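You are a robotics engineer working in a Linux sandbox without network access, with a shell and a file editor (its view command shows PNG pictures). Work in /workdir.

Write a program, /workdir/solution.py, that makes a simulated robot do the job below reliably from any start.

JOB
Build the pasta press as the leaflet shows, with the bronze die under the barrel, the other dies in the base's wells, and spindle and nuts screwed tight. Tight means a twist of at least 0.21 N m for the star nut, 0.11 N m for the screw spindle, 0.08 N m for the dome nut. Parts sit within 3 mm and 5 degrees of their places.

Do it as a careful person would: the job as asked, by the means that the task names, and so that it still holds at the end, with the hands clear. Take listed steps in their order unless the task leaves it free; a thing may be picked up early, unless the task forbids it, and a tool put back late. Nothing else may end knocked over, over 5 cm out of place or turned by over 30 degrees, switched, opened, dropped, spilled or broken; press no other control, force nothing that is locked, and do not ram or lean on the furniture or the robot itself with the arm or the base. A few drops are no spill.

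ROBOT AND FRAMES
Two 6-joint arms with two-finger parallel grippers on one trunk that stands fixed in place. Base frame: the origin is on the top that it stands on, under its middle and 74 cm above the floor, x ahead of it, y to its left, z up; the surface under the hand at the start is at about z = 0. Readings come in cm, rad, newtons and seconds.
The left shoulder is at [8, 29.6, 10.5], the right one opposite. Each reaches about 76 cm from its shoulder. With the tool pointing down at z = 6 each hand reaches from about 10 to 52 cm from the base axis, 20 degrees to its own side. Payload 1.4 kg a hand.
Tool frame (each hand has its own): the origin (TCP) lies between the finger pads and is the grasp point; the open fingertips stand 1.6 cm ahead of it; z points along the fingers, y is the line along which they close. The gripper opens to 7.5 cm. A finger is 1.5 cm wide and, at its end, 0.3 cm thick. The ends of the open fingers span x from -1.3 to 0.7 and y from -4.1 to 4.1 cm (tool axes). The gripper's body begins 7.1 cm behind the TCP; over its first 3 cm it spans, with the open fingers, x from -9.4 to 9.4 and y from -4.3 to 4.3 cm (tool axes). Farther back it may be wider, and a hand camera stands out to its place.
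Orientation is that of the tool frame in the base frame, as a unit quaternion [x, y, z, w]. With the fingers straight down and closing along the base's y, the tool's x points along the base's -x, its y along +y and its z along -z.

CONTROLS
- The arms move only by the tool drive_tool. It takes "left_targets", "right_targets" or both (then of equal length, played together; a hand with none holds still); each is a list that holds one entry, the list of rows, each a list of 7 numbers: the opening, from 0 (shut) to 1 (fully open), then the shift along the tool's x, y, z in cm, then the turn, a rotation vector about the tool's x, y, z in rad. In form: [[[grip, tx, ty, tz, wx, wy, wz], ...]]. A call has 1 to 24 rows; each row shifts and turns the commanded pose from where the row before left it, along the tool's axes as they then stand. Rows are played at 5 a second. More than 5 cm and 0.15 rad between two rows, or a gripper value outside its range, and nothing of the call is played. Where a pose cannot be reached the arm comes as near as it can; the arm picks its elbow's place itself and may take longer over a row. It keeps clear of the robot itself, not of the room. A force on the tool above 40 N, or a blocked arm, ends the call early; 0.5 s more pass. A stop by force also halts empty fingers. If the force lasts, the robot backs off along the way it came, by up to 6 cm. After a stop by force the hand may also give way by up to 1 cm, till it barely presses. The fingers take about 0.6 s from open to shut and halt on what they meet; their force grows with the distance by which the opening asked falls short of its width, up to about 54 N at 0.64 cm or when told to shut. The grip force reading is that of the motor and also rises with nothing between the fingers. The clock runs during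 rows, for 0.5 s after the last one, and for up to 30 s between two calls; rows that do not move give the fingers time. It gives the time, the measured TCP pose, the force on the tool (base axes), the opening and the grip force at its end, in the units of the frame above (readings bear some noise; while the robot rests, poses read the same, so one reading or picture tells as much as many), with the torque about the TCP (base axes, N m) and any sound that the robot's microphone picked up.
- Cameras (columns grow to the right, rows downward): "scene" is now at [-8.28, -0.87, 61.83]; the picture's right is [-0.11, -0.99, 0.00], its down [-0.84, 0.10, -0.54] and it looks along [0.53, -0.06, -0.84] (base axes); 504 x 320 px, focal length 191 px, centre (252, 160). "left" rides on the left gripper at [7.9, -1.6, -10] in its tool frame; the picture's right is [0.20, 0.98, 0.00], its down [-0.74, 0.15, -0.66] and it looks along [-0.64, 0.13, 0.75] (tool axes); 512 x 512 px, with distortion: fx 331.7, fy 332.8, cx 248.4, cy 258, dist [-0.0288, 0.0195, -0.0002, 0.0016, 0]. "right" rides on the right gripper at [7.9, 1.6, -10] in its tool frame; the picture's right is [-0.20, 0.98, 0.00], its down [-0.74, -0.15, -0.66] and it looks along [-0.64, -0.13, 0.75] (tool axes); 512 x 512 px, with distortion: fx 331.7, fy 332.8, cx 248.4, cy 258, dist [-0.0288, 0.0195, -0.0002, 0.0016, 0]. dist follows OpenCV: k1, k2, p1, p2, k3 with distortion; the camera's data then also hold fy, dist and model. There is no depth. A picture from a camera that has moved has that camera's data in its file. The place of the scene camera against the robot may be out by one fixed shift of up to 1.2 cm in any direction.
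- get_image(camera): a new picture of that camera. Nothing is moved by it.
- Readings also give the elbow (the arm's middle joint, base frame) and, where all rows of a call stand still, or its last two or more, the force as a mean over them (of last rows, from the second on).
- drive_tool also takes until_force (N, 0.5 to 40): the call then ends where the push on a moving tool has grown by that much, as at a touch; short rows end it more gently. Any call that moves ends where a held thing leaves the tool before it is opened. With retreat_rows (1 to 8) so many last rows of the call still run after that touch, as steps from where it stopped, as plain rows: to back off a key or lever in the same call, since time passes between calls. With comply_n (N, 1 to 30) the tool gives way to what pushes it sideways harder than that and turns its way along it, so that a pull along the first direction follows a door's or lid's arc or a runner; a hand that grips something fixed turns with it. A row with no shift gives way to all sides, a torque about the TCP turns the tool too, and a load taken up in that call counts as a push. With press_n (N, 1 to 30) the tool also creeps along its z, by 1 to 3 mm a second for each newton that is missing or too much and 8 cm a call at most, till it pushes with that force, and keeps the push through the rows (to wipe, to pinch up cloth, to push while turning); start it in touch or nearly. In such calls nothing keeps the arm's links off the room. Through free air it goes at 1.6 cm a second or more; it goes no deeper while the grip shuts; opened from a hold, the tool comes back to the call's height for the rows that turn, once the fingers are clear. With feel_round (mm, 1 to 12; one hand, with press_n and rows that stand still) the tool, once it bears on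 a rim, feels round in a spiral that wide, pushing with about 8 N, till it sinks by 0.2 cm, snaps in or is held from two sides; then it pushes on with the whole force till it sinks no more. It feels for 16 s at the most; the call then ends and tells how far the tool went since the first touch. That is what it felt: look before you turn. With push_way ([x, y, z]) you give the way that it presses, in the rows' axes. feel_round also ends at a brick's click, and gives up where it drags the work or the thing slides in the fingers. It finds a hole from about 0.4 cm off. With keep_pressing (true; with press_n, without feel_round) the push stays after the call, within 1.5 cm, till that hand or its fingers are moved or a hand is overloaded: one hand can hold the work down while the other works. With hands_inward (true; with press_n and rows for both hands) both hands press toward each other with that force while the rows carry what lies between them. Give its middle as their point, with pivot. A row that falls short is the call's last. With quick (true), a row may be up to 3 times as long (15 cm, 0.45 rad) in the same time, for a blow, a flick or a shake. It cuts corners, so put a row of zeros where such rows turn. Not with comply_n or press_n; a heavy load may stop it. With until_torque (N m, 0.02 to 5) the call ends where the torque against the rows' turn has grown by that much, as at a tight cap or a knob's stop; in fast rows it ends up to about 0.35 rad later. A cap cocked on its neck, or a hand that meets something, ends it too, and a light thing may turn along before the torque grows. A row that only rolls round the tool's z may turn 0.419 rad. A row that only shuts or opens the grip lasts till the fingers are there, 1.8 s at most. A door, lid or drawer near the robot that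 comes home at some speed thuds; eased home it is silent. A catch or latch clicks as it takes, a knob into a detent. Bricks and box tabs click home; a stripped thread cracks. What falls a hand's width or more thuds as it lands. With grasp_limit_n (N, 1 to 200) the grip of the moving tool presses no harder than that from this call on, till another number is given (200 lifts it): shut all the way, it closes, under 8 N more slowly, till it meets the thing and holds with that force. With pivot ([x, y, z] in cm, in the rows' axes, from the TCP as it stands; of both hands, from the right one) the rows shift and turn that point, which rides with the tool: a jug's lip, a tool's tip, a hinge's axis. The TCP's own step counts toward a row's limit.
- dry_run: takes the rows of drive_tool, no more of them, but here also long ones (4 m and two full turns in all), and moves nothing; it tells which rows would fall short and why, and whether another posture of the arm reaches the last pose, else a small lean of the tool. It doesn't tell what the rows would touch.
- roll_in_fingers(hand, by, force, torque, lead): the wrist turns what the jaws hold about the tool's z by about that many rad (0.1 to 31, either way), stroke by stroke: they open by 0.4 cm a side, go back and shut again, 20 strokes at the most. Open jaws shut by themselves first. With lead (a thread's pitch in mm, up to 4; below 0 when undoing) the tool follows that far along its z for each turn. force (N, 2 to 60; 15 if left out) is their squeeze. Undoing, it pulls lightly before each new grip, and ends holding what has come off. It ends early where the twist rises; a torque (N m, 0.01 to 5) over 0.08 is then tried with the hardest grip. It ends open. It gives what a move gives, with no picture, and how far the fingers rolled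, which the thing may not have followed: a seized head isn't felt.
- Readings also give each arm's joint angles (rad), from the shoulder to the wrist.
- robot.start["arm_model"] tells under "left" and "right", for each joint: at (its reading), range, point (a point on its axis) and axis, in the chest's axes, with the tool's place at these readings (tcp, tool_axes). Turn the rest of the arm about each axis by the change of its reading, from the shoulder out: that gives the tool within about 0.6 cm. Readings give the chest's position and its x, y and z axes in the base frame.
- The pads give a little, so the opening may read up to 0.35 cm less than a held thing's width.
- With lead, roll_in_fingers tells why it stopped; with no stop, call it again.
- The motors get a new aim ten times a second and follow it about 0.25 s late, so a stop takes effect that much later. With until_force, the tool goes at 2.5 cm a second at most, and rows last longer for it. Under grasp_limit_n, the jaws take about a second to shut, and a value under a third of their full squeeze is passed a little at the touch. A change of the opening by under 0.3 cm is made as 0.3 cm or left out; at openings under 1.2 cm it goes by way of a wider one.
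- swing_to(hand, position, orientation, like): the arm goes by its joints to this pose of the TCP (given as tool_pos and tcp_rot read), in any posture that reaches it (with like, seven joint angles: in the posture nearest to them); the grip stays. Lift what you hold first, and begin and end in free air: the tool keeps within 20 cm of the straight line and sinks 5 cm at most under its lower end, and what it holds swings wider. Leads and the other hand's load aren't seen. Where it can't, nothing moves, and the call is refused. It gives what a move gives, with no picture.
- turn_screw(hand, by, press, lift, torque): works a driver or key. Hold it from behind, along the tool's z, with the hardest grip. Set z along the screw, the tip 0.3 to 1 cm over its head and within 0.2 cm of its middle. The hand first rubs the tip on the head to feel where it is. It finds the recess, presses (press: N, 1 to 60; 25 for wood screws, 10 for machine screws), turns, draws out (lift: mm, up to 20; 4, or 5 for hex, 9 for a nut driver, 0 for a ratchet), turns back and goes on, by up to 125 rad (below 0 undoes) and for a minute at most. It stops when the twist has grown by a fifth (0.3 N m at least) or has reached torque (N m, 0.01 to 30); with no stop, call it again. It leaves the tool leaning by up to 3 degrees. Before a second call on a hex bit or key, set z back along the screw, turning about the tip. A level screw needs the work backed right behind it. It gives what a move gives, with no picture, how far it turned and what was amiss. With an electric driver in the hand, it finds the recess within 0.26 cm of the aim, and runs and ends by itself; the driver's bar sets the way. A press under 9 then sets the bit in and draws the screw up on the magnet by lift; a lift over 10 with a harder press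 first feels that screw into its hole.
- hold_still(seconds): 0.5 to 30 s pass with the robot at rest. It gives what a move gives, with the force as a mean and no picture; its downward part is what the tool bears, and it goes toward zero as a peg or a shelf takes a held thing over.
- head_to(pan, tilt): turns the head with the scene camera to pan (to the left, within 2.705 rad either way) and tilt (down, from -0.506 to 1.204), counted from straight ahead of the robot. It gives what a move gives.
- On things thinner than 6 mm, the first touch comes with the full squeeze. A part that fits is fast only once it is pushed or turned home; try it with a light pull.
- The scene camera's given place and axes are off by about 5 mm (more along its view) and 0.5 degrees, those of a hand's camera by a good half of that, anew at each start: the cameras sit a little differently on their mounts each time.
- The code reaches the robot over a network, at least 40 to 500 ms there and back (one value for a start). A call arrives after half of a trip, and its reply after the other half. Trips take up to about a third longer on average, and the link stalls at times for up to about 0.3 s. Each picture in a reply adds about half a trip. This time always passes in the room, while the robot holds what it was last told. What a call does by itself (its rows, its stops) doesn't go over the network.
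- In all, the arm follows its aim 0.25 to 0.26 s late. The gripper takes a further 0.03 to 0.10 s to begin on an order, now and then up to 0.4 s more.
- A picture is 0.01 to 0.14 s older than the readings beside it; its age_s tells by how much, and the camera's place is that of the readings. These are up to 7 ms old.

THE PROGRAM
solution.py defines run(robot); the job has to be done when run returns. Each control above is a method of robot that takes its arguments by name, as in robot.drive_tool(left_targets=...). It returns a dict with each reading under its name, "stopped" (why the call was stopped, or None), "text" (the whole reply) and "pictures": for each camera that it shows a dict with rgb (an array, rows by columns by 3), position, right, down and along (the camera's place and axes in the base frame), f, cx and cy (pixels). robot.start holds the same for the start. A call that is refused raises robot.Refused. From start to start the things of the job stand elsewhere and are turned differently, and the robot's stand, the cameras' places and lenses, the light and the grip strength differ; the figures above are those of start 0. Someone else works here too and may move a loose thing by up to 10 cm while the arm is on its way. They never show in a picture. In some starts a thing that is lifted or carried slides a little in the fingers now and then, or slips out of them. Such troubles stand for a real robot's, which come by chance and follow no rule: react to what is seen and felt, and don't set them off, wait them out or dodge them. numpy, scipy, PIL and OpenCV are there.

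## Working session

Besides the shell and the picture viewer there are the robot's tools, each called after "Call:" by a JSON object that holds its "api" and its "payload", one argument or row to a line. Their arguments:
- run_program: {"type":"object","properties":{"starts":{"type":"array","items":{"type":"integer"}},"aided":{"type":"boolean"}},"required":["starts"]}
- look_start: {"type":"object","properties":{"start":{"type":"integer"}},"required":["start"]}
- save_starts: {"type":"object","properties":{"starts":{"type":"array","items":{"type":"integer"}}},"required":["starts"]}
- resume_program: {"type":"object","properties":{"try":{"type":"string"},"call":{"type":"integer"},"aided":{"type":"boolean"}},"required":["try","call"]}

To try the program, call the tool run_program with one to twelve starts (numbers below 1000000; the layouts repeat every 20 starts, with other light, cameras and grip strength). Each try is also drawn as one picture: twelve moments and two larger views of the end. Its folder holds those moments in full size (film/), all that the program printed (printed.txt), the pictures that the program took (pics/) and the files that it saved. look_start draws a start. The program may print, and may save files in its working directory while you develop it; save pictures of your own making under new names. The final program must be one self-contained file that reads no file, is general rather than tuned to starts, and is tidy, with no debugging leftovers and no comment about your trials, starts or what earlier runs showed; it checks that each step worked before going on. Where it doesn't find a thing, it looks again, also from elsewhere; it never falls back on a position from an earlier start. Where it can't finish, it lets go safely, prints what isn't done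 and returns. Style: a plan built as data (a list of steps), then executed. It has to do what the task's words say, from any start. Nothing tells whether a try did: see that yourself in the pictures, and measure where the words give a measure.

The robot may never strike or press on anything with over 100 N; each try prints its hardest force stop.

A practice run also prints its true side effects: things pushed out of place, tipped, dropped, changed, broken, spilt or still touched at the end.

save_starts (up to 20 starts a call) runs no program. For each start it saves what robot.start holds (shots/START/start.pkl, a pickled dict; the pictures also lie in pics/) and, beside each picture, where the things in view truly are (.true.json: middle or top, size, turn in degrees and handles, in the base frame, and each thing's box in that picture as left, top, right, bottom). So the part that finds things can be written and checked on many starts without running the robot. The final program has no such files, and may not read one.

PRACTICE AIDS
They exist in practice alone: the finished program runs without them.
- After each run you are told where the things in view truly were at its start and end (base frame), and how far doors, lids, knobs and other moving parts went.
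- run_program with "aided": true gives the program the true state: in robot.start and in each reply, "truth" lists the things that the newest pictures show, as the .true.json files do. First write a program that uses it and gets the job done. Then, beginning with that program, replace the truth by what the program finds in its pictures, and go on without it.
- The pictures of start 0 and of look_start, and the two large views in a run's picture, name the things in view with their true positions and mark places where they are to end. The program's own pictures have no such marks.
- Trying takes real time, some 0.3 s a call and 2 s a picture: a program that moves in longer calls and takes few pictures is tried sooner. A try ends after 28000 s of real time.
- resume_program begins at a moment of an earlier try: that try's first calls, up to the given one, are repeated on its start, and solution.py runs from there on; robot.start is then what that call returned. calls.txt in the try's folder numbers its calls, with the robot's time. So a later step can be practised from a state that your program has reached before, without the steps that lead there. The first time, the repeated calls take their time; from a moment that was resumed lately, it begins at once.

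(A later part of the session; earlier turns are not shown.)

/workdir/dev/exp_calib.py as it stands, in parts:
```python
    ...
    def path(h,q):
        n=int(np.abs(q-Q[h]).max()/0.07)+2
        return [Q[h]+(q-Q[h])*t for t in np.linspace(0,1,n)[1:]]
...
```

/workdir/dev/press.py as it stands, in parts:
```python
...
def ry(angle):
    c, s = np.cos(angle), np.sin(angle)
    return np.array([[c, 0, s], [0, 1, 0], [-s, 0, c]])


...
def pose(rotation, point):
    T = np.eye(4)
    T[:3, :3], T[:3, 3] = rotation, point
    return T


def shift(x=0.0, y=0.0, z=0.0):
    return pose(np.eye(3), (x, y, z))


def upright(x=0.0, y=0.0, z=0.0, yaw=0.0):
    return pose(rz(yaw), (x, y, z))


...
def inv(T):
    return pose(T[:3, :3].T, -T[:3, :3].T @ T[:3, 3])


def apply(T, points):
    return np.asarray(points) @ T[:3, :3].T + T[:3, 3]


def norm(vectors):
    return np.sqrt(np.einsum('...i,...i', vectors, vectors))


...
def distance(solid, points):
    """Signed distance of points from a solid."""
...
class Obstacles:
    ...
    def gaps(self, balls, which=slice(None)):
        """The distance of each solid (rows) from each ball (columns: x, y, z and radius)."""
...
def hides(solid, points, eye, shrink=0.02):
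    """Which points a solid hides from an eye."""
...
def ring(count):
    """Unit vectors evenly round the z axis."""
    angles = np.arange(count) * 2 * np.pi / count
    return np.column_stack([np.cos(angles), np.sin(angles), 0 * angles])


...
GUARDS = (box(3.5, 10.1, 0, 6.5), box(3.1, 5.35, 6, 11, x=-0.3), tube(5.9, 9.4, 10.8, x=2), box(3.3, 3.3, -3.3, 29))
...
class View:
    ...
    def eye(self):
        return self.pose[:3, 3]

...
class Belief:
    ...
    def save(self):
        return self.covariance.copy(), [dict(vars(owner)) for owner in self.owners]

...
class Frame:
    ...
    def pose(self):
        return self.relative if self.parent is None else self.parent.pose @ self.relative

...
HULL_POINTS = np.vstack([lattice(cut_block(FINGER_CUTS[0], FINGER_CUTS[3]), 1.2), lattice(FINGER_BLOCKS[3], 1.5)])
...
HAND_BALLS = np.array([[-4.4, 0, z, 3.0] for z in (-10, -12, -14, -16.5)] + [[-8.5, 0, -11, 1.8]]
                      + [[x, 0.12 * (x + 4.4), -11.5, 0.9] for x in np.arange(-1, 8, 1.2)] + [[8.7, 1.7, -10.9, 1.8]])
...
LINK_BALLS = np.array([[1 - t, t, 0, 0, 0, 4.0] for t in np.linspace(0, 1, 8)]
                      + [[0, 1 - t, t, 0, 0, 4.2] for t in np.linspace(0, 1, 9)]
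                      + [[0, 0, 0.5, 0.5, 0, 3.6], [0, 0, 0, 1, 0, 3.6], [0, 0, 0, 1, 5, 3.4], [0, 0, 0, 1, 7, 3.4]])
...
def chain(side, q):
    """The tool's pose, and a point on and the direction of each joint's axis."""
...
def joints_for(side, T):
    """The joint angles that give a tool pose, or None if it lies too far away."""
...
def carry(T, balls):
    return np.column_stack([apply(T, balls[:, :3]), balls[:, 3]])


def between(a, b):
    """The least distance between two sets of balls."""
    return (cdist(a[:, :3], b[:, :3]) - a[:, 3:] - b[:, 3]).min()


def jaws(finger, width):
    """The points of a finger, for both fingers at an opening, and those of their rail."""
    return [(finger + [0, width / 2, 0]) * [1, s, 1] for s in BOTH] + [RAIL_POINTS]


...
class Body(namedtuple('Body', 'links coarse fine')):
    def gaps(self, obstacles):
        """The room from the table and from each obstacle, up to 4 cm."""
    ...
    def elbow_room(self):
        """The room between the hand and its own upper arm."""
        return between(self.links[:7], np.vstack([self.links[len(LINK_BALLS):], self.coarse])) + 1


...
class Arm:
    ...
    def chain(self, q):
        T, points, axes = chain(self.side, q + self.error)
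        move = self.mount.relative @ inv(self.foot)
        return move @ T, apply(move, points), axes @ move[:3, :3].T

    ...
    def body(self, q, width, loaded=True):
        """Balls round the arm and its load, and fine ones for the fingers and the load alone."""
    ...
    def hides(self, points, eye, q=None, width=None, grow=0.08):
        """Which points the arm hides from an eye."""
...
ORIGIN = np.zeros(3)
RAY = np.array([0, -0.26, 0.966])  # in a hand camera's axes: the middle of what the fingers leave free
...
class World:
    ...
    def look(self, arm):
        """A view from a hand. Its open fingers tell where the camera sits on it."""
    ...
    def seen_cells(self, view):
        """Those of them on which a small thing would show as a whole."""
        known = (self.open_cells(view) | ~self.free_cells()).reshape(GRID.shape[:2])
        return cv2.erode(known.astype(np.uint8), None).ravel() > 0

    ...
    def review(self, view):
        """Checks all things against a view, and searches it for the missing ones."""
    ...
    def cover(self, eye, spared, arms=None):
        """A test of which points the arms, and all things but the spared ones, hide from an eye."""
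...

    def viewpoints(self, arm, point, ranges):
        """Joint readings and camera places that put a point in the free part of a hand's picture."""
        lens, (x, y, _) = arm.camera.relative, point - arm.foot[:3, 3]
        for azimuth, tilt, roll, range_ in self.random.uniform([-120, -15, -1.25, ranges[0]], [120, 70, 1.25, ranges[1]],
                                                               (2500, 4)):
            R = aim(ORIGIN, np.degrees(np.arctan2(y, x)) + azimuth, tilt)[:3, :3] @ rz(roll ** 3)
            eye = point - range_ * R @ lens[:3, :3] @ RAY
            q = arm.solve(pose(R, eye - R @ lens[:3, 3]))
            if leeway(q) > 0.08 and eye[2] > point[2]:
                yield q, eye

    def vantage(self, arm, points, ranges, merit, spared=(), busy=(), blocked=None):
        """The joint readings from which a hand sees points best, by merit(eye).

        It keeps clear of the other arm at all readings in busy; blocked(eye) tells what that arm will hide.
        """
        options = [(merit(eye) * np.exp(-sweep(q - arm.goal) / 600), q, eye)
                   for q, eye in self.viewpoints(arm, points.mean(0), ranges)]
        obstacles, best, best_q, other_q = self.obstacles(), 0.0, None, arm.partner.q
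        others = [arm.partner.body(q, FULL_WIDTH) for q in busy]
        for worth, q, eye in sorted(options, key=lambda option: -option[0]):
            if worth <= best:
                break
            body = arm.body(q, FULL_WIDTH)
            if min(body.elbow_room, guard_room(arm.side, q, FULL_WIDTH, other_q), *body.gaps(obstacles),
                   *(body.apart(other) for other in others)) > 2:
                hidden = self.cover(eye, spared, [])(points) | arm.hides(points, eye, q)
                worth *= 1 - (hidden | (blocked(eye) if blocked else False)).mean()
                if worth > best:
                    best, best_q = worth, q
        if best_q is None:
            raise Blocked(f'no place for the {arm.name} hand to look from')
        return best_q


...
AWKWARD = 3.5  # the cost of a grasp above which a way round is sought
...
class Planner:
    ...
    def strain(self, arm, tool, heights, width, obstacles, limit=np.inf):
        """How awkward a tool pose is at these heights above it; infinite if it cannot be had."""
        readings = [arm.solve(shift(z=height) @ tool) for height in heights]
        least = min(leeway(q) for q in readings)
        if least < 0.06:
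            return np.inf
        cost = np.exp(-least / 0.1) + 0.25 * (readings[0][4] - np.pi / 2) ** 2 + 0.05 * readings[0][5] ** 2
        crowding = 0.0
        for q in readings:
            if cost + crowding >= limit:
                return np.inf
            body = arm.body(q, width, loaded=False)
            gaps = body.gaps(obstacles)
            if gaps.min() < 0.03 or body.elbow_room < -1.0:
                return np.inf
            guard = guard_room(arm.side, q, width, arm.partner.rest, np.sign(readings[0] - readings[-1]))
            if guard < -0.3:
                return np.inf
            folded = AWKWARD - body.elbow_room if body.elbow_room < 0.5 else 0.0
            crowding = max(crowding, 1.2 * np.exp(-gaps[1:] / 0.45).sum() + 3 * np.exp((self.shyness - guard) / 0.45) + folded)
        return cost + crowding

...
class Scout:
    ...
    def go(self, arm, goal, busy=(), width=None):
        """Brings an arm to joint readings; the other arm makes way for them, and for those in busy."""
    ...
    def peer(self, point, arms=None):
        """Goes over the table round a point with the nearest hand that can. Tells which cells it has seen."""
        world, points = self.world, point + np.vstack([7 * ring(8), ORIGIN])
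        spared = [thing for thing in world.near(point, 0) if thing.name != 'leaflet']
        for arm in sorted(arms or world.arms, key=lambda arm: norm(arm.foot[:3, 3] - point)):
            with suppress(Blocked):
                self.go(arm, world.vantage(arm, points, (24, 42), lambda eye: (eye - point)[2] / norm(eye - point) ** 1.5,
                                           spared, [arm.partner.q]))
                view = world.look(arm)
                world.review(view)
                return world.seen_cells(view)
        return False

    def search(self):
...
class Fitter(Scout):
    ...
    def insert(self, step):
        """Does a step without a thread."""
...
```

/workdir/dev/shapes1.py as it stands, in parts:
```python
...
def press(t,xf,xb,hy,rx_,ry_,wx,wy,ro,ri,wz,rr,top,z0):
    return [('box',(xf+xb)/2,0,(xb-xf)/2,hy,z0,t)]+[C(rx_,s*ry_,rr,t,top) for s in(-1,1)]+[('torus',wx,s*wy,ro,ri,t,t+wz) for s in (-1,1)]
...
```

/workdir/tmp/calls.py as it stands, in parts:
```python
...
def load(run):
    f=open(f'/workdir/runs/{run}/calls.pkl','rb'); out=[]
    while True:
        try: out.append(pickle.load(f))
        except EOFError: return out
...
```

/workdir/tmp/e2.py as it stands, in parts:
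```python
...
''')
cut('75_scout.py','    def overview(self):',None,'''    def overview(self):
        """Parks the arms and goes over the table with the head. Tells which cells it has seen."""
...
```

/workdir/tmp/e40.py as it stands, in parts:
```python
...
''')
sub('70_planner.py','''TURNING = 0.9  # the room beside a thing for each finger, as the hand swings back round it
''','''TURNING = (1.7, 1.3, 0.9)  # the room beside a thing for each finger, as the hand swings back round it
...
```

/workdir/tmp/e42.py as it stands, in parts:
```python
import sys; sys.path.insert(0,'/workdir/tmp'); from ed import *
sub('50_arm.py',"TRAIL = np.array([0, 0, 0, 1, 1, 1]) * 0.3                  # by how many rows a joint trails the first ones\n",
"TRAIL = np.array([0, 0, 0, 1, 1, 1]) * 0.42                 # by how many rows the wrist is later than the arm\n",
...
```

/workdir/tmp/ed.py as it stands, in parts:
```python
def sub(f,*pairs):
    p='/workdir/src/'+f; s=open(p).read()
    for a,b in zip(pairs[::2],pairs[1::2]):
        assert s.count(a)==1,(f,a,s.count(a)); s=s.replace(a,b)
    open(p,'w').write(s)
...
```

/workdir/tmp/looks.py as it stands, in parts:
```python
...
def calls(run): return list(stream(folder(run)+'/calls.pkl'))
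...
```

```bash
cd /workdir; for s in 503 523 543 528; do echo == $s; grep -v "approach\|option\|sight\|look\|slack" runs/040_start$s/log.txt | awk '/NUT|search/{f=1} f' | cut -c1-220 | head -50; done; grep -h "found\|forget\|search" runs/040_start543/log.txt | cut -c1-150
```

```text
== 503
  25   90.5 search ['star nut'] [12. 52.  0.]
  26   95.5    travel left [-1.1 0.2 -0.1 mm -0.2 -0.3 -0.6 deg] False
  27   95.5 found star nut 0.83 [11.7  38.28] -1.38
  27   95.5 SAVED 0 real 139 cpu 26
  27   95.5 NUT star nut [11.69 38.26 -0.  ]
  27   95.5 grasp left 11.95 -40 True
  28  113.8    travel left [-1.1 1.1 -0.4 mm -0.2 0.0 0.1 deg] False
  34  120.2 gripped 2.77 off [-0.1 0.8 -0.2 mm -0.1 -0.2 0.2 deg]
  35  122.4 blocked
  36  139.0    travel left [1.0 -0.5 0.2 mm 0.1 0.3 0.2 deg] False
  36  139.0 TROUBLE no free way for the left arm
== 523
  27  103.1 NUT star nut [11.49 38.41 -0.  ]
  27  103.1 grasp left 7.70 -40 True
  28  121.8    travel left [-0.3 1.4 0.3 mm 0.0 0.0 -0.4 deg] False
  34  130.7 gripped 2.77 off [-0.2 0.7 -0.0 mm -0.0 0.1 -0.1 deg]
  39  153.9    travel left [0.0 -0.6 -1.1 mm 0.1 -0.2 -0.2 deg] False
  44  159.8 grasp left 1.22 35 False
  46  176.9    travel left [3.6 -1.2 2.6 mm 1.0 0.7 -0.5 deg] False
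  52  186.3 gripped 2.77 off [1.0 -0.6 0.2 mm 0.2 0.4 -0.5 deg]
  55  197.6    travel left [0.9 -0.1 1.4 mm 0.0 0.2 0.0 deg] False
== 543
  23   80.7 search ['star nut'] [ 10. -46.   0.]
  24   85.8    travel right [-0.6 -0.1 -0.9 mm 0.3 -0.4 0.4 deg] False
  25   85.8 search ['star nut'] [12. 50.  0.]
  26   91.0    travel left [0.3 1.4 -1.2 mm -0.1 0.1 -1.1 deg] True
  28   91.9 search ['star nut'] [12. 36.  0.]
  30  103.6    travel right [0.6 2.0 -1.8 mm -0.1 -0.1 -0.2 deg] False
  31  103.6 search ['star nut'] [ 18. -38.   0.]
  33  113.6    travel right [-1.1 -0.2 -0.5 mm 0.0 -0.3 0.2 deg] False
  34  113.6 search ['star nut'] [28. 68.  0.]
  36  123.7    travel left [0.7 2.0 -0.2 mm -0.3 0.1 0.8 deg] True
  38  124.7 search ['star nut'] [ -2. -42.   0.]
  39  131.5    travel right [-1.9 -0.7 -0.5 mm 0.2 -0.6 0.3 deg] False
  40  131.5 search ['star nut'] [ 34. -24.   0.]
  42  141.4    travel right [0.1 -0.5 0.3 mm 0.2 -0.1 0.1 deg] False
  43  141.4 search ['star nut'] [ 2. 54.  0.]
  44  147.8    travel left [-1.7 -1.2 -0.5 mm 0.0 -0.2 -1.0 deg] True
  46  148.7 search ['star nut'] [50. 44.  0.]
  47  154.0    travel left [0.8 -0.0 -0.3 mm -0.2 -0.0 0.6 deg] False
  48  154.0 search ['star nut'] [ 40. -26.   0.]
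  49  157.5    travel right [-0.5 -0.3 -0.2 mm 0.4 0.0 -0.3 deg] False
  50  157.5 search ['star nut'] [42. 20.  0.]
  51  163.0    travel left [-1.4 -2.0 -1.0 mm 0.9 0.1 0.1 deg] True
  53  163.9 search ['star nut'] [ 20. -30.   0.]
  54  169.3     truth piston [ 15.3 -26.6   2.5] -> [ 17.2 -32.5   2.5] tilt 0
  54  169.3    travel right [-1.2 -0.4 -0.9 mm -0.2 0.0 -0.1 deg] False
  55  169.3 forget piston
  55  169.3 found piston 0.64 [ 17.71 -32.61] -1.01
  55  169.3 SAVED 0 real 236 cpu 39
  55  169.3 NUT dome nut [ 16.36 -20.44  -0.  ]
  55  169.3 grasp left 1.14 45 False
  56  174.9    travel right [-0.6 -0.3 0.7 mm 0.0 0.2 0.1 deg] False
  58  183.2    travel left [-0.8 -0.7 -1.0 mm 0.0 0.3 -0.4 deg] False
  65  193.5 gripped 2.46 off [-0.2 1.1 0.2 mm -0.1 -0.1 0.2 deg]
  68  204.2    travel left [2.7 1.7 -0.3 mm -0.3 0.4 0.1 deg] False
== 528
  28   90.8 search ['star nut', 'star nut'] [ 12. -36.   0.]
  30  100.2    travel left [-0.8 1.4 -0.3 mm -0.4 -0.4 -0.4 deg] False
  31  100.2 search ['star nut', 'star nut'] [ 8. 42.  0.]
  31  100.2 search ['star nut', 'star nut'] [16. 50.  0.]
  33  112.8    travel left [-1.0 0.3 -1.6 mm -0.3 -0.1 0.1 deg] False
  34  112.8 search ['star nut', 'star nut'] [ 34. -14.   0.]
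  36  122.6    travel right [-1.4 0.6 0.7 mm -0.4 -0.1 0.1 deg] False
  37  122.6 search ['star nut', 'star nut'] [14. 34.  0.]
  39  133.4    travel right [-0.4 -0.8 0.4 mm 0.4 -0.1 0.1 deg] False
  40  133.4 search ['star nut', 'star nut'] [38. 24.  0.]
  41  138.9    travel left [-0.1 0.4 -0.7 mm 0.1 -0.2 -0.3 deg] False
  42  138.9 search ['star nut', 'star nut'] [24. 70.  0.]
  44  149.2    travel left [-0.8 1.0 0.5 mm -0.2 0.0 0.7 deg] True
  46  150.0 search ['star nut', 'star nut'] [40. 44.  0.]
  47  155.1    travel left [-0.2 -0.3 -0.2 mm 0.0 0.3 -0.2 deg] False
  48  155.1 search ['star nut', 'star nut'] [ 4. 48.  0.]
  49  161.1    travel left [-1.1 -0.1 0.2 mm -0.5 0.0 -0.7 deg] True
  51  161.9 found star nut 0.87 [11.69 39.43] -0.43
  51  161.9 found star nut 0.84 [ 7.37 45.72] 0.52
  51  161.9 SAVED 0 real 217 cpu 36
  51  161.9 NUT star nut [11.76 39.48 -0.  ]
  51  161.9 grasp left 4.52 -20 True
  53  176.5    travel left [-0.8 0.7 -1.0 mm -0.3 0.0 0.1 deg] False
  58  180.6 TROUBLE the left arm fell short
  61  188.4    travel left [1.0 -1.1 -0.3 mm -0.1 0.0 0.1 deg] False
  65  198.7    travel right [0.8 0.0 -0.8 mm 0.1 -0.0 -0.2 deg] False
  66  198.7 grasp left 5.32 -40 True
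  67  214.5    travel left [-0.8 0.7 -1.0 mm -0.0 0.0 -0.0 deg] False
  73  221.4 gripped 3.11 off [-0.4 1.3 0.4 mm -0.3 -0.1 0.1 deg]
  74  223.6 blocked
  75  235.5    travel left [0.7 -0.9 -0.4 mm -0.1 0.4 -0.0 deg] False
  75  235.5 TROUBLE no free way for the left arm
  80  265.5    travel left [1.3 0.3 -0.4 mm -0.1 -0.0 0.0 deg] False
  85  270.1 grasp left 1.67 35 False
  87  278.9    travel left [-0.1 0.2 -0.4 mm -0.0 0.3 0.5 deg] False
  93  285.7 gripped 2.80 off [0.2 0.5 1.1 mm -0.1 -0.1 0.1 deg]
  96  295.6    travel left [0.8 0.1 0.3 mm 0.0 0.1 -0.1 deg] False
   6   16.6 found leaflet 0.86 [ 48.72 -27.38] 0.19
   6   16.6 found base 0.89 [31.63  7.38] 0.01
   6   16.6 found rack 0.88 [45.41 33.87] 0.20
   6   16.6 found crosshead 0.95 [30.09 31.01] -0.04
   6   16.6 found die plate 0.90 [ 25.53 -12.04] -0.08
   6   16.6 found wheel 0.87 [ 34.97 -35.5 ] -0.69
   6   16.6 found barrel 0.91 [ 37.04 -22.03] -0.45
   6   16.6 found piston 0.89 [ 16.45 -26.81] -0.83
   6   16.6 found bronze die 0.98 [44.5   4.34] 0.09
   6   16.6 found steel die 0.96 [35.78 50.99] 0.87
   6   16.6 found dome nut 0.94 [ 16.85 -20.62] -0.69
   6   16.6 found white die 0.93 [38.15 -7.06] -0.15
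   6   16.6 found star nut 0.80 [26.65 48.81] 0.49
  23   80.7 search ['star nut'] [ 10. -46.   0.]
  25   85.8 search ['star nut'] [12. 50.  0.]
  28   91.9 search ['star nut'] [12. 36.  0.]
  31  103.6 search ['star nut'] [ 18. -38.   0.]
  34  113.6 search ['star nut'] [28. 68.  0.]
  38  124.7 search ['star nut'] [ -2. -42.   0.]
  40  131.5 search ['star nut'] [ 34. -24.   0.]
  43  141.4 search ['star nut'] [ 2. 54.  0.]
  46  148.7 search ['star nut'] [50. 44.  0.]
  48  154.0 search ['star nut'] [ 40. -26.   0.]
  50  157.5 search ['star nut'] [42. 20.  0.]
  53  163.9 search ['star nut'] [ 20. -30.   0.]
  55  169.3 forget piston
  55  169.3 found piston 0.64 [ 17.71 -32.61] -1.01
```

```bash
cd /workdir && grep -n "NOTE" runs/040_start528/log.txt; ls runs/040_start543/pics | tr '\n' ' '; grep -n "search\|option\|look" runs/040_start543/log.txt | sed -n 20,75p | cut -c1-200; sed -n 1,125p src/60_world.py
```

```text
181:  58  180.6 NOTE left hand out of reach, approached as far as the arm can row 1 (row 1: the arm would meet the robot's body; short by 0.6 cm and 0.017 rad)
000_left.json 000_left.png 000_right.json 000_right.png 000_scene.json 000_scene.png 008_scene.json 008_scene.png 011_left.json 011_left.png 014_left.json 014_left.png 018_left.json 018_left.png 024_right.json 024_right.png 026_right.json 026_right.png 029_right.json 029_right.png 032_scene.json 032_scene.png 034_right.json 034_right.png 039_left.json 039_left.png 043_right.json 043_right.png 047_right.json 047_right.png 052_left.json 052_left.png 055_right.json 055_right.png 059_right.json 059_right.png 063_left.json 063_left.png 065_left.json 065_left.png 068_right.json 068_right.png 071_left.json 071_left.png 074_right.json 074_right.png 079_left.json 079_left.png 082_left.json 082_left.png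 26:   6   16.6       option die plate 0.90 [ 25.53 -12.04] -0.08
28:   6   16.6       option crosshead 0.68 [ 25.39 -11.94] -0.08
29:   6   16.6       option die plate 0.60 [35.08 27.46] 0.86
30:   6   16.6       option die plate 0.58 [33.69 31.9 ] 0.54
31:   6   16.6       option crosshead 0.51 [ 24.37 -18.05] -0.44
32:   6   16.6       option die plate 0.29 [ 41.08 -23.3 ] 1.05
33:   6   16.6       option die plate 0.28 [ 36.33 -22.93] -1.55
34:   6   16.6       option wheel 0.87 [ 34.97 -35.5 ] -0.69
36:   6   16.6       option wheel 0.34 [ 28.84 -54.44] -0.98
37:   6   16.6       option wheel 0.19 [ 25.43 -53.28] -1.01
38:   6   16.6       option wheel 0.05 [ 21.69 -53.38] -1.06
39:   6   16.6       option wheel -0.06 [ 19.79 -54.63] -1.11
40:   6   16.6       option barrel 0.91 [ 37.04 -22.03] -0.45
42:   6   16.6       option barrel 0.89 [ 36.63 -21.83] -0.45
43:   6   16.6       option barrel 0.54 [21.47 10.7 ] 0.42
44:   6   16.6       option barrel 0.52 [20.86  1.82] 0.07
45:   6   16.6       option barrel 0.38 [ 22.82 -12.01] -0.35
46:   6   16.6       option piston 0.89 [ 16.45 -26.81] -0.83
48:   6   16.6       option piston 0.76 [38.   -6.98] -0.14
49:   6   16.6       option piston 0.57 [ -2.68 -12.05] -1.17
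50:   6   16.6       option piston 0.36 [45.73 -1.09] -0.02
51:   6   16.6       option piston 0.18 [39.38 14.93] 0.31
52:   6   16.6       option bronze die 0.98 [44.5   4.34] 0.09
54:   6   16.6       option steel die 0.96 [35.78 50.99] 0.87
56:   6   16.6       option dome nut 0.94 [ 16.85 -20.62] -0.69
58:   6   16.6       option white die 0.93 [38.15 -7.06] -0.15
60:   6   16.6       option steel die 0.89 [44.35  4.22] 0.08
61:   6   16.6       option bronze die 0.81 [ 25.87 -12.27] -0.33
62:   6   16.6       option star nut 0.80 [26.65 48.81] 0.49
64:   6   16.6       option bronze die 0.65 [ 24.25 -11.65] -0.35
65:   6   16.6       option dome nut 0.62 [45.46  5.23] 0.11
66:   6   16.6       option steel die 0.62 [ 24.28 -12.18] -0.35
67:   6   16.6       option steel die 0.54 [26.03 49.24] 0.97
68:   6   16.6       option steel die 0.51 [ 36.25 -33.86] -0.65
69:   6   16.6       option white die 0.51 [47.69 -1.14] -0.02
70:   6   16.6       option dome nut 0.46 [45.07  3.56] 0.07
71:   6   16.6       option dome nut 0.45 [ 25.29 -18.6 ] -0.52
72:   6   16.6       option white die 0.44 [39.8  -0.98] -0.02
73:   6   16.6       option white die 0.39 [33.71 65.25] 1.01
74:   6   16.6       option bronze die 0.36 [29.28 25.51] 0.61
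75:   6   16.6       option dome nut 0.34 [ 13.39 -32.93] -1.00
76:   6   16.6       option star nut 0.32 [14.05 46.72] 1.56
77:   6   16.6       option star nut 0.30 [ 14.41 -44.81] -1.24
78:   6   16.6       option star nut 0.27 [ 18.89 -51.48] -1.25
79:   6   16.6       option white die 0.25 [38.9  12.27] 0.29
80:   6   16.6       option star nut 0.08 [ 28.06 -58.71] -0.51
81:   6   16.6       option bronze die 0.05 [30.37 26.92] 0.61
83:   8   37.2    look left rack 0.91 d4.1; steel die 0.76 d4.5; star nut 0.93 d4.6
84:   8   37.2       option star nut 0.42 [26.52 48.91] 1.60
85:   8   37.2       option star nut 0.01 [26.86 52.07] 2.51
86:   8   37.2       option star nut -0.29 [22.19 55.29] 2.38
87:   8   37.2       option star nut -0.45 [42.66 60.47] 1.45
89:  10   43.4    look left rack 0.79 d4.2; base 0.92 d4.5; crosshead 0.93 d4.5; steel die 0.70 d3.4; spindle 0.85 d4.1; washer 0.87 d4.6; washer 0.89 d4.7; short pillar 0.80 d4.3; long pillar 0.90 d4
90:  10   43.4       option star nut 0.42 [34.71 48.81] 1.37
91:  10   43.4       option star nut 0.02 [27.75 17.65] -0.86
92:  10   43.4       option star nut -0.30 [40.63 22.13] -0.06


# ---------------------------------------------------------------- the table as the robot knows it

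# Shares of a thing's edges that show in a picture.
GONE = 0.3         # below this it has left its place
SEEN = 0.42        # above this it is at its place
ASKEW = 0.55       # below this a big thing is not quite where it is believed to be
FOUND = 0.58       # above this it counts as found where a hand searches for it
FOUND_AFAR = 0.67  # the same for the head
MOVED = 0.65       # above this it may be believed to have moved a little
CLEAR = 0.75       # above this no better fit is sought

ROOMY = 1.6   # the room that an arm keeps on its way
ORIGIN = np.zeros(3)
RAY = np.array([0, -0.26, 0.966])  # in a hand camera's axes: the middle of what the fingers leave free
PAD = shift(z=0.9)                 # the middle of what the fingers hold, in the tool's frame
SLIDE = np.array([0.4, 0.03, 0.4, 0.01, 0.1, 0.01])  # how far a part may slide in the fingers, about the pad
GRID = np.array([[(x, y, 0.0) for y in np.arange(-72, 73, CELL)] for x in np.arange(-2, 80, CELL)])
CELLS = GRID.reshape(-1, 3)
AHEAD = ring(24)[np.arange(-4, 5)]  # the ways in which the fence closes the table off
BULKY = ('base', 'rack', 'leaflet')  # no hand searches while one of these is unknown

Trial = namedtuple('Trial', 'jacobian spread fit')


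class World:
    """The arms and the things: looking at them, and finding ways between them."""

    def __init__(self, robot):
        self.robot, self.belief = robot, Belief()
        self.arms = [Arm(robot, self.belief, name) for name in SIDES]
        self.arms[1].partner, self.arms[0].partner = self.arms
        self.head, self.gaze = Frame(self.belief, None, np.eye(4), np.zeros(6)), None
        self.bounds, self.mirages = np.zeros(len(AHEAD)), []
        self.random = np.random.default_rng(0)
        self.inventory = [Thing(self.belief, name) for name in ON_TABLE]
        for name, *place in RACK:
            thing = Thing(self.belief, name)
            thing.put(self.the('rack'), shift(*place), standing(thing.kind, 0.05))
            thing.lost = False
            self.inventory.append(thing)

    def the(self, name):
        return next(thing for thing in self.inventory if thing.name == name)

    @property
    def things(self):
        """The things whose places are known."""
        return [thing for thing in self.inventory if not (thing.lost or thing.root.lost)]

    @property
    def loose(self):
        """Those of them that stand on the table, save the leaflet."""
        return [thing for thing in self.things if thing.parent is None and thing.name != 'leaflet']

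    @property
    def missing(self):
        return [thing for thing in self.inventory if thing.lost]

    def near(self, point, radius):
        return [thing for thing in self.things if norm(thing.middle[:2] - point[:2]) < radius + thing.kind.radius]

    # Looking.

    def look(self, arm):
        """A view from a hand. Its open fingers tell where the camera sits on it."""
        picture = self.robot.get_image(camera=arm.name)['pictures'][arm.name]
        arm.note_camera(picture)
        view = View(picture, arm.camera)
        if arm.width > FULL_WIDTH - 0.1 and arm.calibrations < 6:
            noise = np.diag([0.05, 0.05, 0.05, 0.004, 0.004, 0.004]) ** 2
            trial = self.trial(view, arm, arm.finger_edges(), arm.pose[:3, 3], noise,
                               lambda points: np.zeros(len(points), bool))
            arm.calibrations += self.believe(view, trial)
        return view

    def look_down(self, gaze):
        """A view from the head at a pan and a tilt."""
        if gaze != self.gaze:
            self.robot.head_to(pan=gaze[0], tilt=gaze[1])
        picture = self.robot.get_image(camera='scene')['pictures']['scene']
        if gaze != self.gaze:
            self.head.put(None, camera_pose(picture), [0.6, 0.6, 0.8, 0.008, 0.008, 0.008])
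        self.gaze = gaze
        return View(picture, self.head)

    def trial(self, view, frame, shape, pivot, noise, hidden):
        """The best fit of a shape to a view that the belief allows."""
        view.pose = view.camera.pose
        jacobian = frame.jacobian(pivot) - view.camera.jacobian(pivot)
        spread = self.belief.spread(jacobian, noise)
        fit = Match(view, shape, frame.pose, spread, pivot, hidden).best()
        return Trial(jacobian, spread, fit._replace(share=0.0) if fit.count and fit.z @ fit.z > 40 else fit)

    def believe(self, view, trial):
        """Corrects the belief by a fit, if enough of the shape showed."""
        if trial.fit.count < 20 or trial.fit.share <= SEEN:
            return False
        self.belief.update(*trial)
        view.pose = view.camera.pose
        return True

    def slack(self, thing):
        """How a thing may have moved unnoticed: in the fingers, on the table or on another thing."""
        if thing.parent in self.arms:
            return lever(inv(thing.relative) @ PAD, ORIGIN) @ np.diag(SLIDE)
        if thing.parent is None:
            return standing(thing.kind, 0.6, 0.08, 0)
        if thing.thread is not None:
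            return standing(thing.kind, 0.01, 0.3, 0.3)
        return np.diag([0.25, 0.25, 0.4, 0.05, 0.05, 0.05])

    def pile(self, thing):
        """A thing and all that it bears, and their shape in its frame."""
        members = [thing] + [load for load in self.inventory if load.root is thing and load is not thing and not load.lost]
        shape = []
        for member in members:
            for s in member.kind.lines or member.kind.shape:
                x, y, z = apply(inv(thing.pose) @ member.pose, [s.x, s.y, 0])
                shape.append(s if member is thing else s._replace(x=x, y=y, z0=s.z0 + z, z1=s.z1 + z))
        return members, shape

    def observe(self, views, thing):
        """Fits a thing, with all that it bears, to some views, one by one. Returns the fits."""
```

```bash
cd /workdir && grep -n "search\|option\|look" runs/040_start543/log.txt | awk '$2>=23 && $2<=32' | cut -c1-200; python3 - <<'E'
from PIL import Image
ims=[Image.open(f'/workdir/runs/040_start543/pics/{n}.png').convert('RGB') for n in ('032_scene','039_left','043_right')]
W=Image.new('RGB',(504+1024,512)); x=0
for im in ims: W.paste(im,(x,0)); x+=im.width
W.save('/workdir/tmp/v1.png')
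E
```

```text
120:  23   80.7    look scene rack 0.88 d0.4; base 0.90 d0.3; die plate 0.90 d0.4; crosshead 0.93 d0.4; wheel 0.87 d0.7; barrel 0.92 d0.5; piston 0.90 d0.4; white die 0.97 d0.4; steel die 0.96 d0.4; b
121:  23   80.7       option star nut 0.53 [ 32.65 -37.21] -0.86
122:  23   80.7       option star nut 0.43 [ 26.33 -50.43] -1.59
123:  23   80.7       option star nut 0.42 [12.91 32.76] 0.89
124:  23   80.7       option star nut 0.37 [13.92 43.68] 0.48
125:  23   80.7       option star nut 0.32 [14.51 46.61] 0.57
126:  23   80.7 search ['star nut'] [ 10. -46.   0.]
128:  25   85.8    look right 
129:  25   85.8       option star nut 0.26 [ 19.05 -51.07] 0.02
130:  25   85.8       option star nut 0.20 [  3.73 -51.7 ] -1.58
131:  25   85.8       option star nut 0.20 [ 14.42 -51.02] -1.16
132:  25   85.8       option star nut 0.18 [  6.54 -51.73] -1.58
133:  25   85.8       option star nut -0.07 [ 14.87 -53.93] -0.09
134:  25   85.8 search ['star nut'] [12. 50.  0.]
136:  28   91.9    look left 
137:  28   91.9       option star nut 0.35 [13.06 38.04] -1.35
138:  28   91.9 search ['star nut'] [12. 36.  0.]
140:  31  103.6    look right base 0.98 d1.5; crosshead 0.89 d1.5; steel die 0.79 d1.4; star nut 0.76 d1.5
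141:  31  103.6       option star nut 0.54 [12.8  38.33] 1.73
142:  31  103.6       option star nut 0.30 [11.83 48.67] 1.16
143:  31  103.6       option star nut 0.29 [26.42 49.05] 1.62
144:  31  103.6       option star nut 0.23 [11.72 43.38] 1.01
145:  31  103.6       option star nut 0.15 [11.55 41.55] 1.01
146:  31  103.6 search ['star nut'] [ 18. -38.   0.]
```

View /workdir/tmp/v1.png

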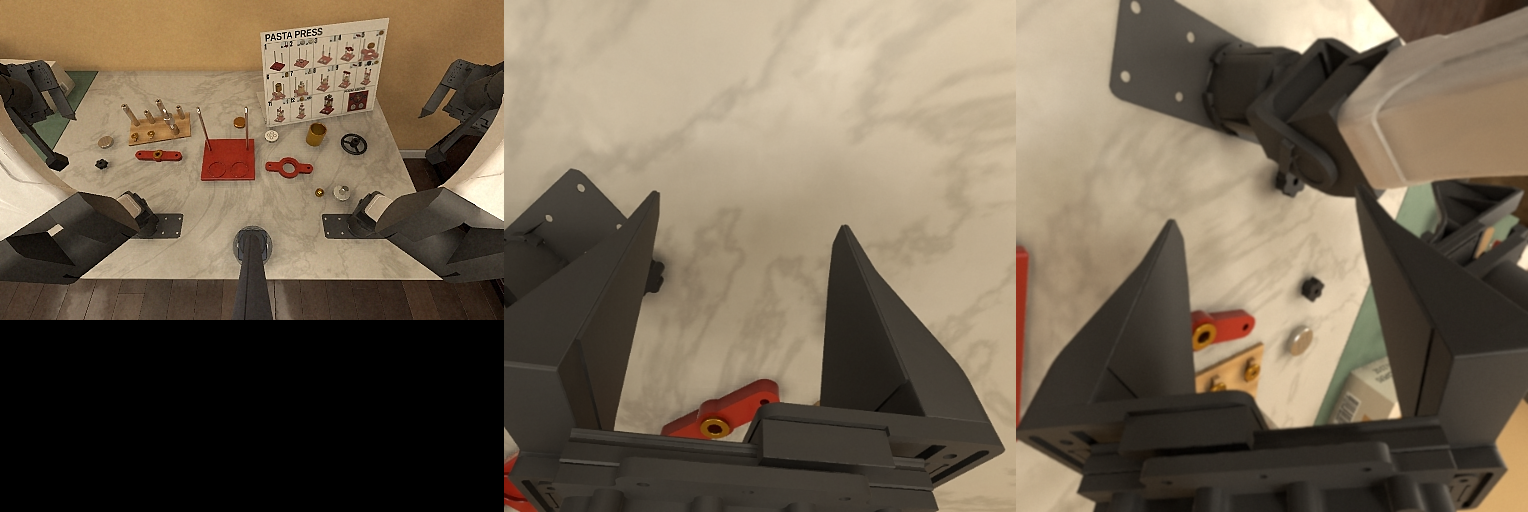

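```bash
cd /workdir/tmp && cat > t_vant.py <<'E'
import sys,pickle,time
sys.path.insert(0,'/workdir/dev')
import press
from press import *
press.log=lambda *a:None
np.set_printoptions(precision=2,suppress=True,linewidth=170)
job,tag=pickle.load(open('/workdir/runs/040_start543/st/55.pkl','rb')); w=job.world
for a in w.arms: a.q=a.goal=a.rest.copy()
arm=w.arms[0]
for p in ((12,38),(8,42),(12,34),(12,44),(6,44),(13,30),(12,22),(2,44)):
    point=np.array([*p,0.]); points=point+np.vstack([7*ring(8),ORIGIN]); out=[]
    for ranges in ((24,42),(18,42),(15,26)):
        t0=time.time()
        try:
            q=w.vantage(arm,points,ranges,lambda eye:(eye-point)[2]/norm(eye-point)**1.5,[],[arm.partner.q]); eye=(arm.chain(q)[0]@arm.camera.relative)[:3,3]
            near=point+np.vstack([1.7*ring(8),ORIGIN])+[0,0,1]
            out.append(f'{eye.round(0)} ring {(~(w.cover(eye,[],[])(points)|arm.hides(points,eye,q))).mean():.2f} nut {(~(w.cover(eye,[],[])(near)|arm.hides(near,eye,q))).mean():.2f} {time.time()-t0:.1f}s')
        except Blocked: out.append('blocked')
    print(p,' | '.join(out))
E
python3 t_vant.py
cat > t_guard2.py <<'E'
from looks import *
def parts(side,q,width):
    balls=np.vstack([np.insert(np.vstack(jaws(HULL_POINTS,width)),3,0,1),HAND_BALLS*[1,side,1,1]]); T=chain(side,q)[0]; B=carry(T,balls)
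    foot=shift(6,-30*side); sh=foot@upright(yaw=side*q[0]); out=[]
    for frame,solid in zip((foot,sh,sh,sh@pose(ry(q[1]),(2,0,10.5))),GUARDS):
        d=distance(solid,apply(inv(frame),B[:,:3]))-B[:,3]; k=d.argmin(); out.append(f'{d[k]:.2f}@{balls[k,:3].round(0)}')
    return out
for run,N in (('040_start528',(54,55,56,57,58)),('040_start523',(30,31,32,33)),('040_start503',(30,31,32,33))):
    C=calls(run); rd=lambda r,h:pose(Rotation.from_quat(r[h+'_tcp_rot']).as_matrix(),r[h+'_tool_pos']); h='left'; cmd=rd(C[0][2],h)
    for nm,kw,r,n in C[1:]:
        if nm=='swing_to' and kw['hand']==h: cmd=pose(Rotation.from_quat(kw['orientation']).as_matrix(),kw['position'])
        rows=kw.get(h+'_targets',[[]])[0]
        for k,row in enumerate(rows):
            cmd=cmd@pose(Rotation.from_rotvec(row[4:]).as_matrix(),row[1:4]); q=joints_for(-1,cmd)
            if n in N and k in (0,len(rows)-1): print(run[-3:],n,k+1,cmd[:3,3].round(1),q.round(2),round(row[0]*7.5,1),parts(-1,q,row[0]*7.5))
E
python3 t_guard2.py
```

```text
(12, 38) blocked | blocked | blocked
(8, 42) blocked | blocked | blocked
(12, 34) blocked | blocked | blocked
(12, 44) [17. 46. 24.] ring 0.89 nut 1.00 0.3s | [ 7. 41. 17.] ring 0.89 nut 1.00 0.4s | [ 8. 41. 17.] ring 0.89 nut 1.00 0.7s
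(6, 44) blocked | [ 9. 38. 22.] ring 0.89 nut 1.00 0.6s | [ 9. 41. 16.] ring 0.78 nut 1.00 1.0s
(13, 30) blocked | blocked | blocked
(12, 22) blocked | blocked | blocked
(2, 44) [ 8. 45. 24.] ring 0.89 nut 1.00 0.3s | [ 2. 40. 18.] ring 0.89 nut 1.00 0.4s | [ 5. 41. 17.] ring 0.89 nut 1.00 0.8s
528 55 1 [11.3 39.6  5.7] [-0.64 -0.17  2.37  1.25  1.72 -0.5 ] 4.5 ['0.93@[ 1. -2.  2.]', '5.02@[ 1. -3.  1.]', '0.47@[ 1. -4. -4.]', '0.90@[  9.  -2. -11.]']
528 55 2 [11.3 39.6  5.7] [-0.64 -0.17  2.37  1.25  1.72 -0.5 ] 4.5 ['0.93@[ 1. -2.  2.]', '5.02@[ 1. -3.  1.]', '0.47@[ 1. -4. -4.]', '0.90@[  9.  -2. -11.]']
528 56 1 [11.3 39.6  5. ] [-0.64 -0.16  2.39  1.22  1.72 -0.5 ] 4.5 ['0.91@[ 1. -2.  2.]', '5.10@[ 1. -3.  0.]', '0.51@[ 1. -4. -4.]', '0.78@[  9.  -2. -11.]']
528 56 5 [11.3 39.5  2.7] [-0.63 -0.11  2.45  1.11  1.72 -0.5 ] 4.5 ['0.87@[ 1. -2.  2.]', '3.78@[  9.  -2. -11.]', '1.00@[ 1. -5. -6.]', '0.55@[  9.  -2. -11.]']
528 58 1 [11.9 38.9  2.2] [-0.61 -0.1   2.46  1.09  1.68 -0.47] 4.5 ['1.25@[1. 2. 2.]', '3.18@[  9.  -2. -11.]', '1.21@[ 1. -5. -7.]', '-0.04@[  9.  -2. -11.]']
528 58 9 [11.2 39.5  1.7] [-0.63 -0.09  2.48  1.06  1.72 -0.5 ] 4.5 ['0.84@[ 1. -2.  2.]', '2.90@[  9.  -2. -11.]', '1.13@[ 1. -5. -7.]', '0.53@[  9.  -2. -11.]']
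523 30 1 [12.6 38.1  6.8] [-0.5   0.22  2.2   1.43  1.76 -0.2 ] 4.5 ['1.05@[1. 3. 2.]', '4.69@[ 1. -3.  2.]', '1.60@[ 1. -3. -1.]', '0.49@[  9.  -2. -11.]']
523 30 3 [12.7 38.1  6.3] [-0.49  0.23  2.21  1.41  1.76 -0.2 ] 4.5 ['1.15@[1. 3. 2.]', '4.75@[ 1. -3.  2.]', '1.90@[ 1. -4. -2.]', '0.49@[  9.  -2. -11.]']
523 31 1 [12.7 38.1  5.6] [-0.49  0.25  2.23  1.38  1.76 -0.2 ] 4.5 ['1.14@[1. 3. 2.]', '4.85@[ 1. -3.  2.]', '2.31@[ 1. -4. -3.]', '0.46@[  9.  -2. -11.]']
523 31 5 [12.7 38.1  3.3] [-0.48  0.31  2.26  1.29  1.76 -0.2 ] 4.5 ['1.13@[1. 3. 2.]', '5.76@[ 1. -3.  2.]', '3.61@[ 1. -4. -4.]', '0.45@[  9.  -2. -11.]']
523 33 1 [13.3 37.7  2.9] [-0.49  0.32  2.25  1.28  1.73 -0.17] 4.5 ['1.67@[1. 3. 2.]', '6.43@[ 1. -3.  2.]', '4.30@[ 1. -4. -4.]', '0.68@[  9.  -2. -11.]']
523 33 9 [12.5 38.2  2.4] [-0.5   0.34  2.27  1.25  1.76 -0.2 ] 4.5 ['1.00@[1. 2. 2.]', '6.37@[ 1. -3.  1.]', '4.17@[  9.  -2. -11.]', '0.56@[  9.  -2. -11.]']
503 30 1 [12.5 38.1  6.9] [-0.39  0.19  2.24  1.42  1.81 -0.25] 4.8 ['1.41@[1. 2. 2.]', '3.97@[ 1. -3.  2.]', '0.92@[ 1. -4. -2.]', '0.23@[  9.  -2. -11.]']
503 30 3 [12.5 38.2  6.4] [-0.4   0.2   2.25  1.4   1.81 -0.25] 4.8 ['1.40@[1. 2. 2.]', '4.02@[ 1. -3.  2.]', '1.23@[ 1. -4. -3.]', '0.20@[  9.  -2. -11.]']
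503 31 1 [12.5 38.2  5.7] [-0.4   0.22  2.26  1.37  1.81 -0.25] 4.8 ['1.38@[1. 2. 2.]', '4.12@[ 1. -3.  2.]', '1.60@[ 1. -4. -4.]', '0.15@[  9.  -2. -11.]']
503 31 5 [12.4 38.2  3.5] [-0.4   0.28  2.3   1.27  1.81 -0.25] 4.8 ['1.32@[1. 2. 2.]', '5.09@[ 1. -3.  1.]', '2.78@[ 1. -5. -5.]', '0.08@[  9.  -2. -11.]']
503 33 1 [13.2 37.5  3. ] [-0.38  0.29  2.29  1.26  1.78 -0.22] 4.8 ['1.91@[1. 3. 2.]', '5.74@[ 1. -3.  1.]', '3.45@[ 1. -5. -5.]', '0.23@[  9.  -2. -11.]']
503 33 9 [12.5 38.2  2.4] [-0.4   0.31  2.31  1.23  1.81 -0.25] 4.8 ['1.44@[1. 2. 2.]', '5.74@[ 1. -3.  0.]', '3.43@[ 1. -5. -6.]', '0.18@[  9.  -2. -11.]']
```

```bash
cd /workdir && python3 - <<'E'
import sys
sys.path.insert(0,'/workdir/tmp')
from ed import *
sub('60_world.py','''    def viewpoints(self, arm, point, ranges):
        """Joint readings and camera places that put a point in the free part of a hand's picture."""
''','''    def viewpoints(self, arm, point, ranges, play):
        """Joint readings and camera places that put a point in the free part of a hand's picture, within some play."""
''')
sub('60_world.py','''            eye = point - range_ * R @ lens[:3, :3] @ RAY
''','''            eye = point + self.random.uniform(-play, play, 3) * [1, 1, 0] - range_ * R @ lens[:3, :3] @ RAY
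''')
sub('60_world.py','spared=(), busy=(), blocked=None):','spared=(), busy=(), blocked=None, play=0.0):')
sub('60_world.py','self.viewpoints(arm, points.mean(0), ranges)]','self.viewpoints(arm, points.mean(0), ranges, play)]')
sub('75_scout.py','''        world, points = self.world, point + np.vstack([7 * ring(8), ORIGIN])
        spared = [thing for thing in world.near(point, 0) if thing.name != 'leaflet']
        for arm in sorted(arms or world.arms, key=lambda arm: norm(arm.foot[:3, 3] - point)):
            with suppress(Blocked):
                self.go(arm, world.vantage(arm, points, (24, 42), lambda eye: (eye - point)[2] / norm(eye - point) ** 1.5,
                                           spared, [arm.partner.q]))
                view = world.look(arm)
                world.review(view)
                return world.seen_cells(view)
        return False
''','''        world, points = self.world, point + np.vstack([7 * ring(8), 2 * ring(5)])
        spared = [thing for thing in world.near(point, 0) if thing.name != 'leaflet']

        def merit(eye):
            return (eye - point)[2] / norm(eye - point) ** 1.5
        for arm in sorted(arms or world.arms, key=lambda arm: norm(arm.foot[:3, 3] - point)):
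            for ranges, play in (((24, 42), 0.0), ((19, 28), 5.0)):
                with suppress(Blocked):
                    self.go(arm, world.vantage(arm, points, ranges, merit, spared, [arm.partner.q], play=play))
                    view = world.look(arm)
                    world.review(view)
                    return world.seen_cells(view)
        return False
''')
sub('50_arm.py','''        """The room between the hand and its own upper arm."""
        return between(self.links[:7], np.vstack([self.links[len(LINK_BALLS):], self.coarse])) + 1
''','''        """The room between the hand and its own upper arm, whose balls are so generous that they may overlap."""
        gap = between(self.links[:7], np.vstack([self.links[len(LINK_BALLS):], self.coarse])) + 1
        return max(gap, (gap + 1) / 3)
''')
sub('70_planner.py','''            if gaps.min() < 0.03 or body.elbow_room < -1.0:
''','''            if min(gaps.min(), body.elbow_room) < 0.03:
''')
sub('70_planner.py','''            folded = AWKWARD - body.elbow_room if body.elbow_room < 0.5 else 0.0
''','''            folded = AWKWARD + 1 - 3 * body.elbow_room if body.elbow_room < 0.5 else 0.0
''')
E
python3 build.py exp_foot; cd tmp; cat > t_vant.py <<'E'
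import sys,pickle,time
sys.path.insert(0,'/workdir/dev')
import press
from press import *
press.log=lambda *a:None
np.set_printoptions(precision=2,suppress=True,linewidth=170)
job,tag=pickle.load(open('/workdir/runs/040_start543/st/55.pkl','rb')); w=job.world
for a in w.arms: a.q=a.goal=a.rest.copy()
arm=w.arms[0]
for p in ((12,38),(12,38),(12,38),(8,42),(12,34),(12,44),(6,44),(13,30),(12,22),(2,44),(12,18),(4,16)):
    point=np.array([*p,0.]); points=point+np.vstack([7*ring(8),2*ring(5)]); out=[]
    for ranges,play in (((24,42),0),((19,28),5),((17,26),6)):
        t0=time.time()
        try:
            q=w.vantage(arm,points,ranges,lambda eye:(eye-point)[2]/norm(eye-point)**1.5,[],[arm.partner.q],play=play); C=arm.chain(q)[0]@arm.camera.relative; eye=C[:3,3]
            near=point+np.vstack([1.7*ring(8),ORIGIN])+[0,0,1]; c=apply(inv(C),point)
            out.append(f'{eye.round(0)} px {(256+332*c[:2]/c[2]).round()} ring {(~(w.cover(eye,[],[])(points)|arm.hides(points,eye,q))).mean():.2f} nut {(~(w.cover(eye,[],[])(near)|arm.hides(near,eye,q))).mean():.2f} {time.time()-t0:.1f}s')
        except Blocked: out.append('blocked')
    print(p,' | '.join(out))
E
python3 t_vant.py
```

```text
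(12, 38) blocked | [15. 34. 19.] px [317.  97.] ring 0.85 nut 1.00 0.6s | [15. 37. 16.] px [334.  12.] ring 0.85 nut 1.00 0.6s
(12, 38) blocked | [16. 36. 20.] px [317. 105.] ring 0.85 nut 1.00 0.6s | [11. 39. 17.] px [231.  -8.] ring 0.85 nut 1.00 0.6s
(12, 38) blocked | [17. 32. 18.] px [352.  99.] ring 0.85 nut 1.00 0.6s | [10. 42. 16.] px [231.  32.] ring 0.85 nut 1.00 0.6s
(8, 42) blocked | [ 9. 41. 18.] px [290.  34.] ring 0.85 nut 1.00 0.5s | [ 6. 43. 15.] px [218.   6.] ring 0.85 nut 1.00 0.5s
(12, 34) blocked | blocked | [15. 36. 17.] px [268. -10.] ring 0.77 nut 1.00 0.8s
(12, 44) [20. 39. 23.] px [256. 167.] ring 0.92 nut 1.00 0.4s | [13. 45. 19.] px [228.  59.] ring 0.92 nut 1.00 0.4s | [12. 41. 15.] px [315.  34.] ring 0.92 nut 1.00 0.4s
(6, 44) blocked | [ 4. 43. 19.] px [221.  97.] ring 0.92 nut 1.00 0.4s | [ 7. 42. 15.] px [316.  21.] ring 0.92 nut 1.00 0.4s
(13, 30) blocked | blocked | [16. 32. 18.] px [291.  15.] ring 0.77 nut 1.00 0.7s
(12, 22) blocked | [ 9. 21. 18.] px [310.  51.] ring 0.85 nut 1.00 0.5s | [ 9. 19. 17.] px [253.  33.] ring 0.85 nut 1.00 0.8s
(2, 44) [10. 47. 23.] px [256. 167.] ring 0.92 nut 1.00 0.3s | [ 3. 41. 18.] px [298.  66.] ring 0.92 nut 1.00 0.4s | [ 1. 41. 14.] px [245. -20.] ring 0.92 nut 1.00 0.4s
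(12, 18) blocked | [ 9. 14. 18.] px [326.  94.] ring 0.92 nut 1.00 0.5s | [12. 19. 16.] px [245. -26.] ring 0.92 nut 1.00 0.4s
(4, 16) blocked | [ 3. 17. 19.] px [250.  60.] ring 0.85 nut 1.00 0.6s | [ 6. 15. 17.] px [232.  13.] ring 0.85 nut 1.00 0.6s
```

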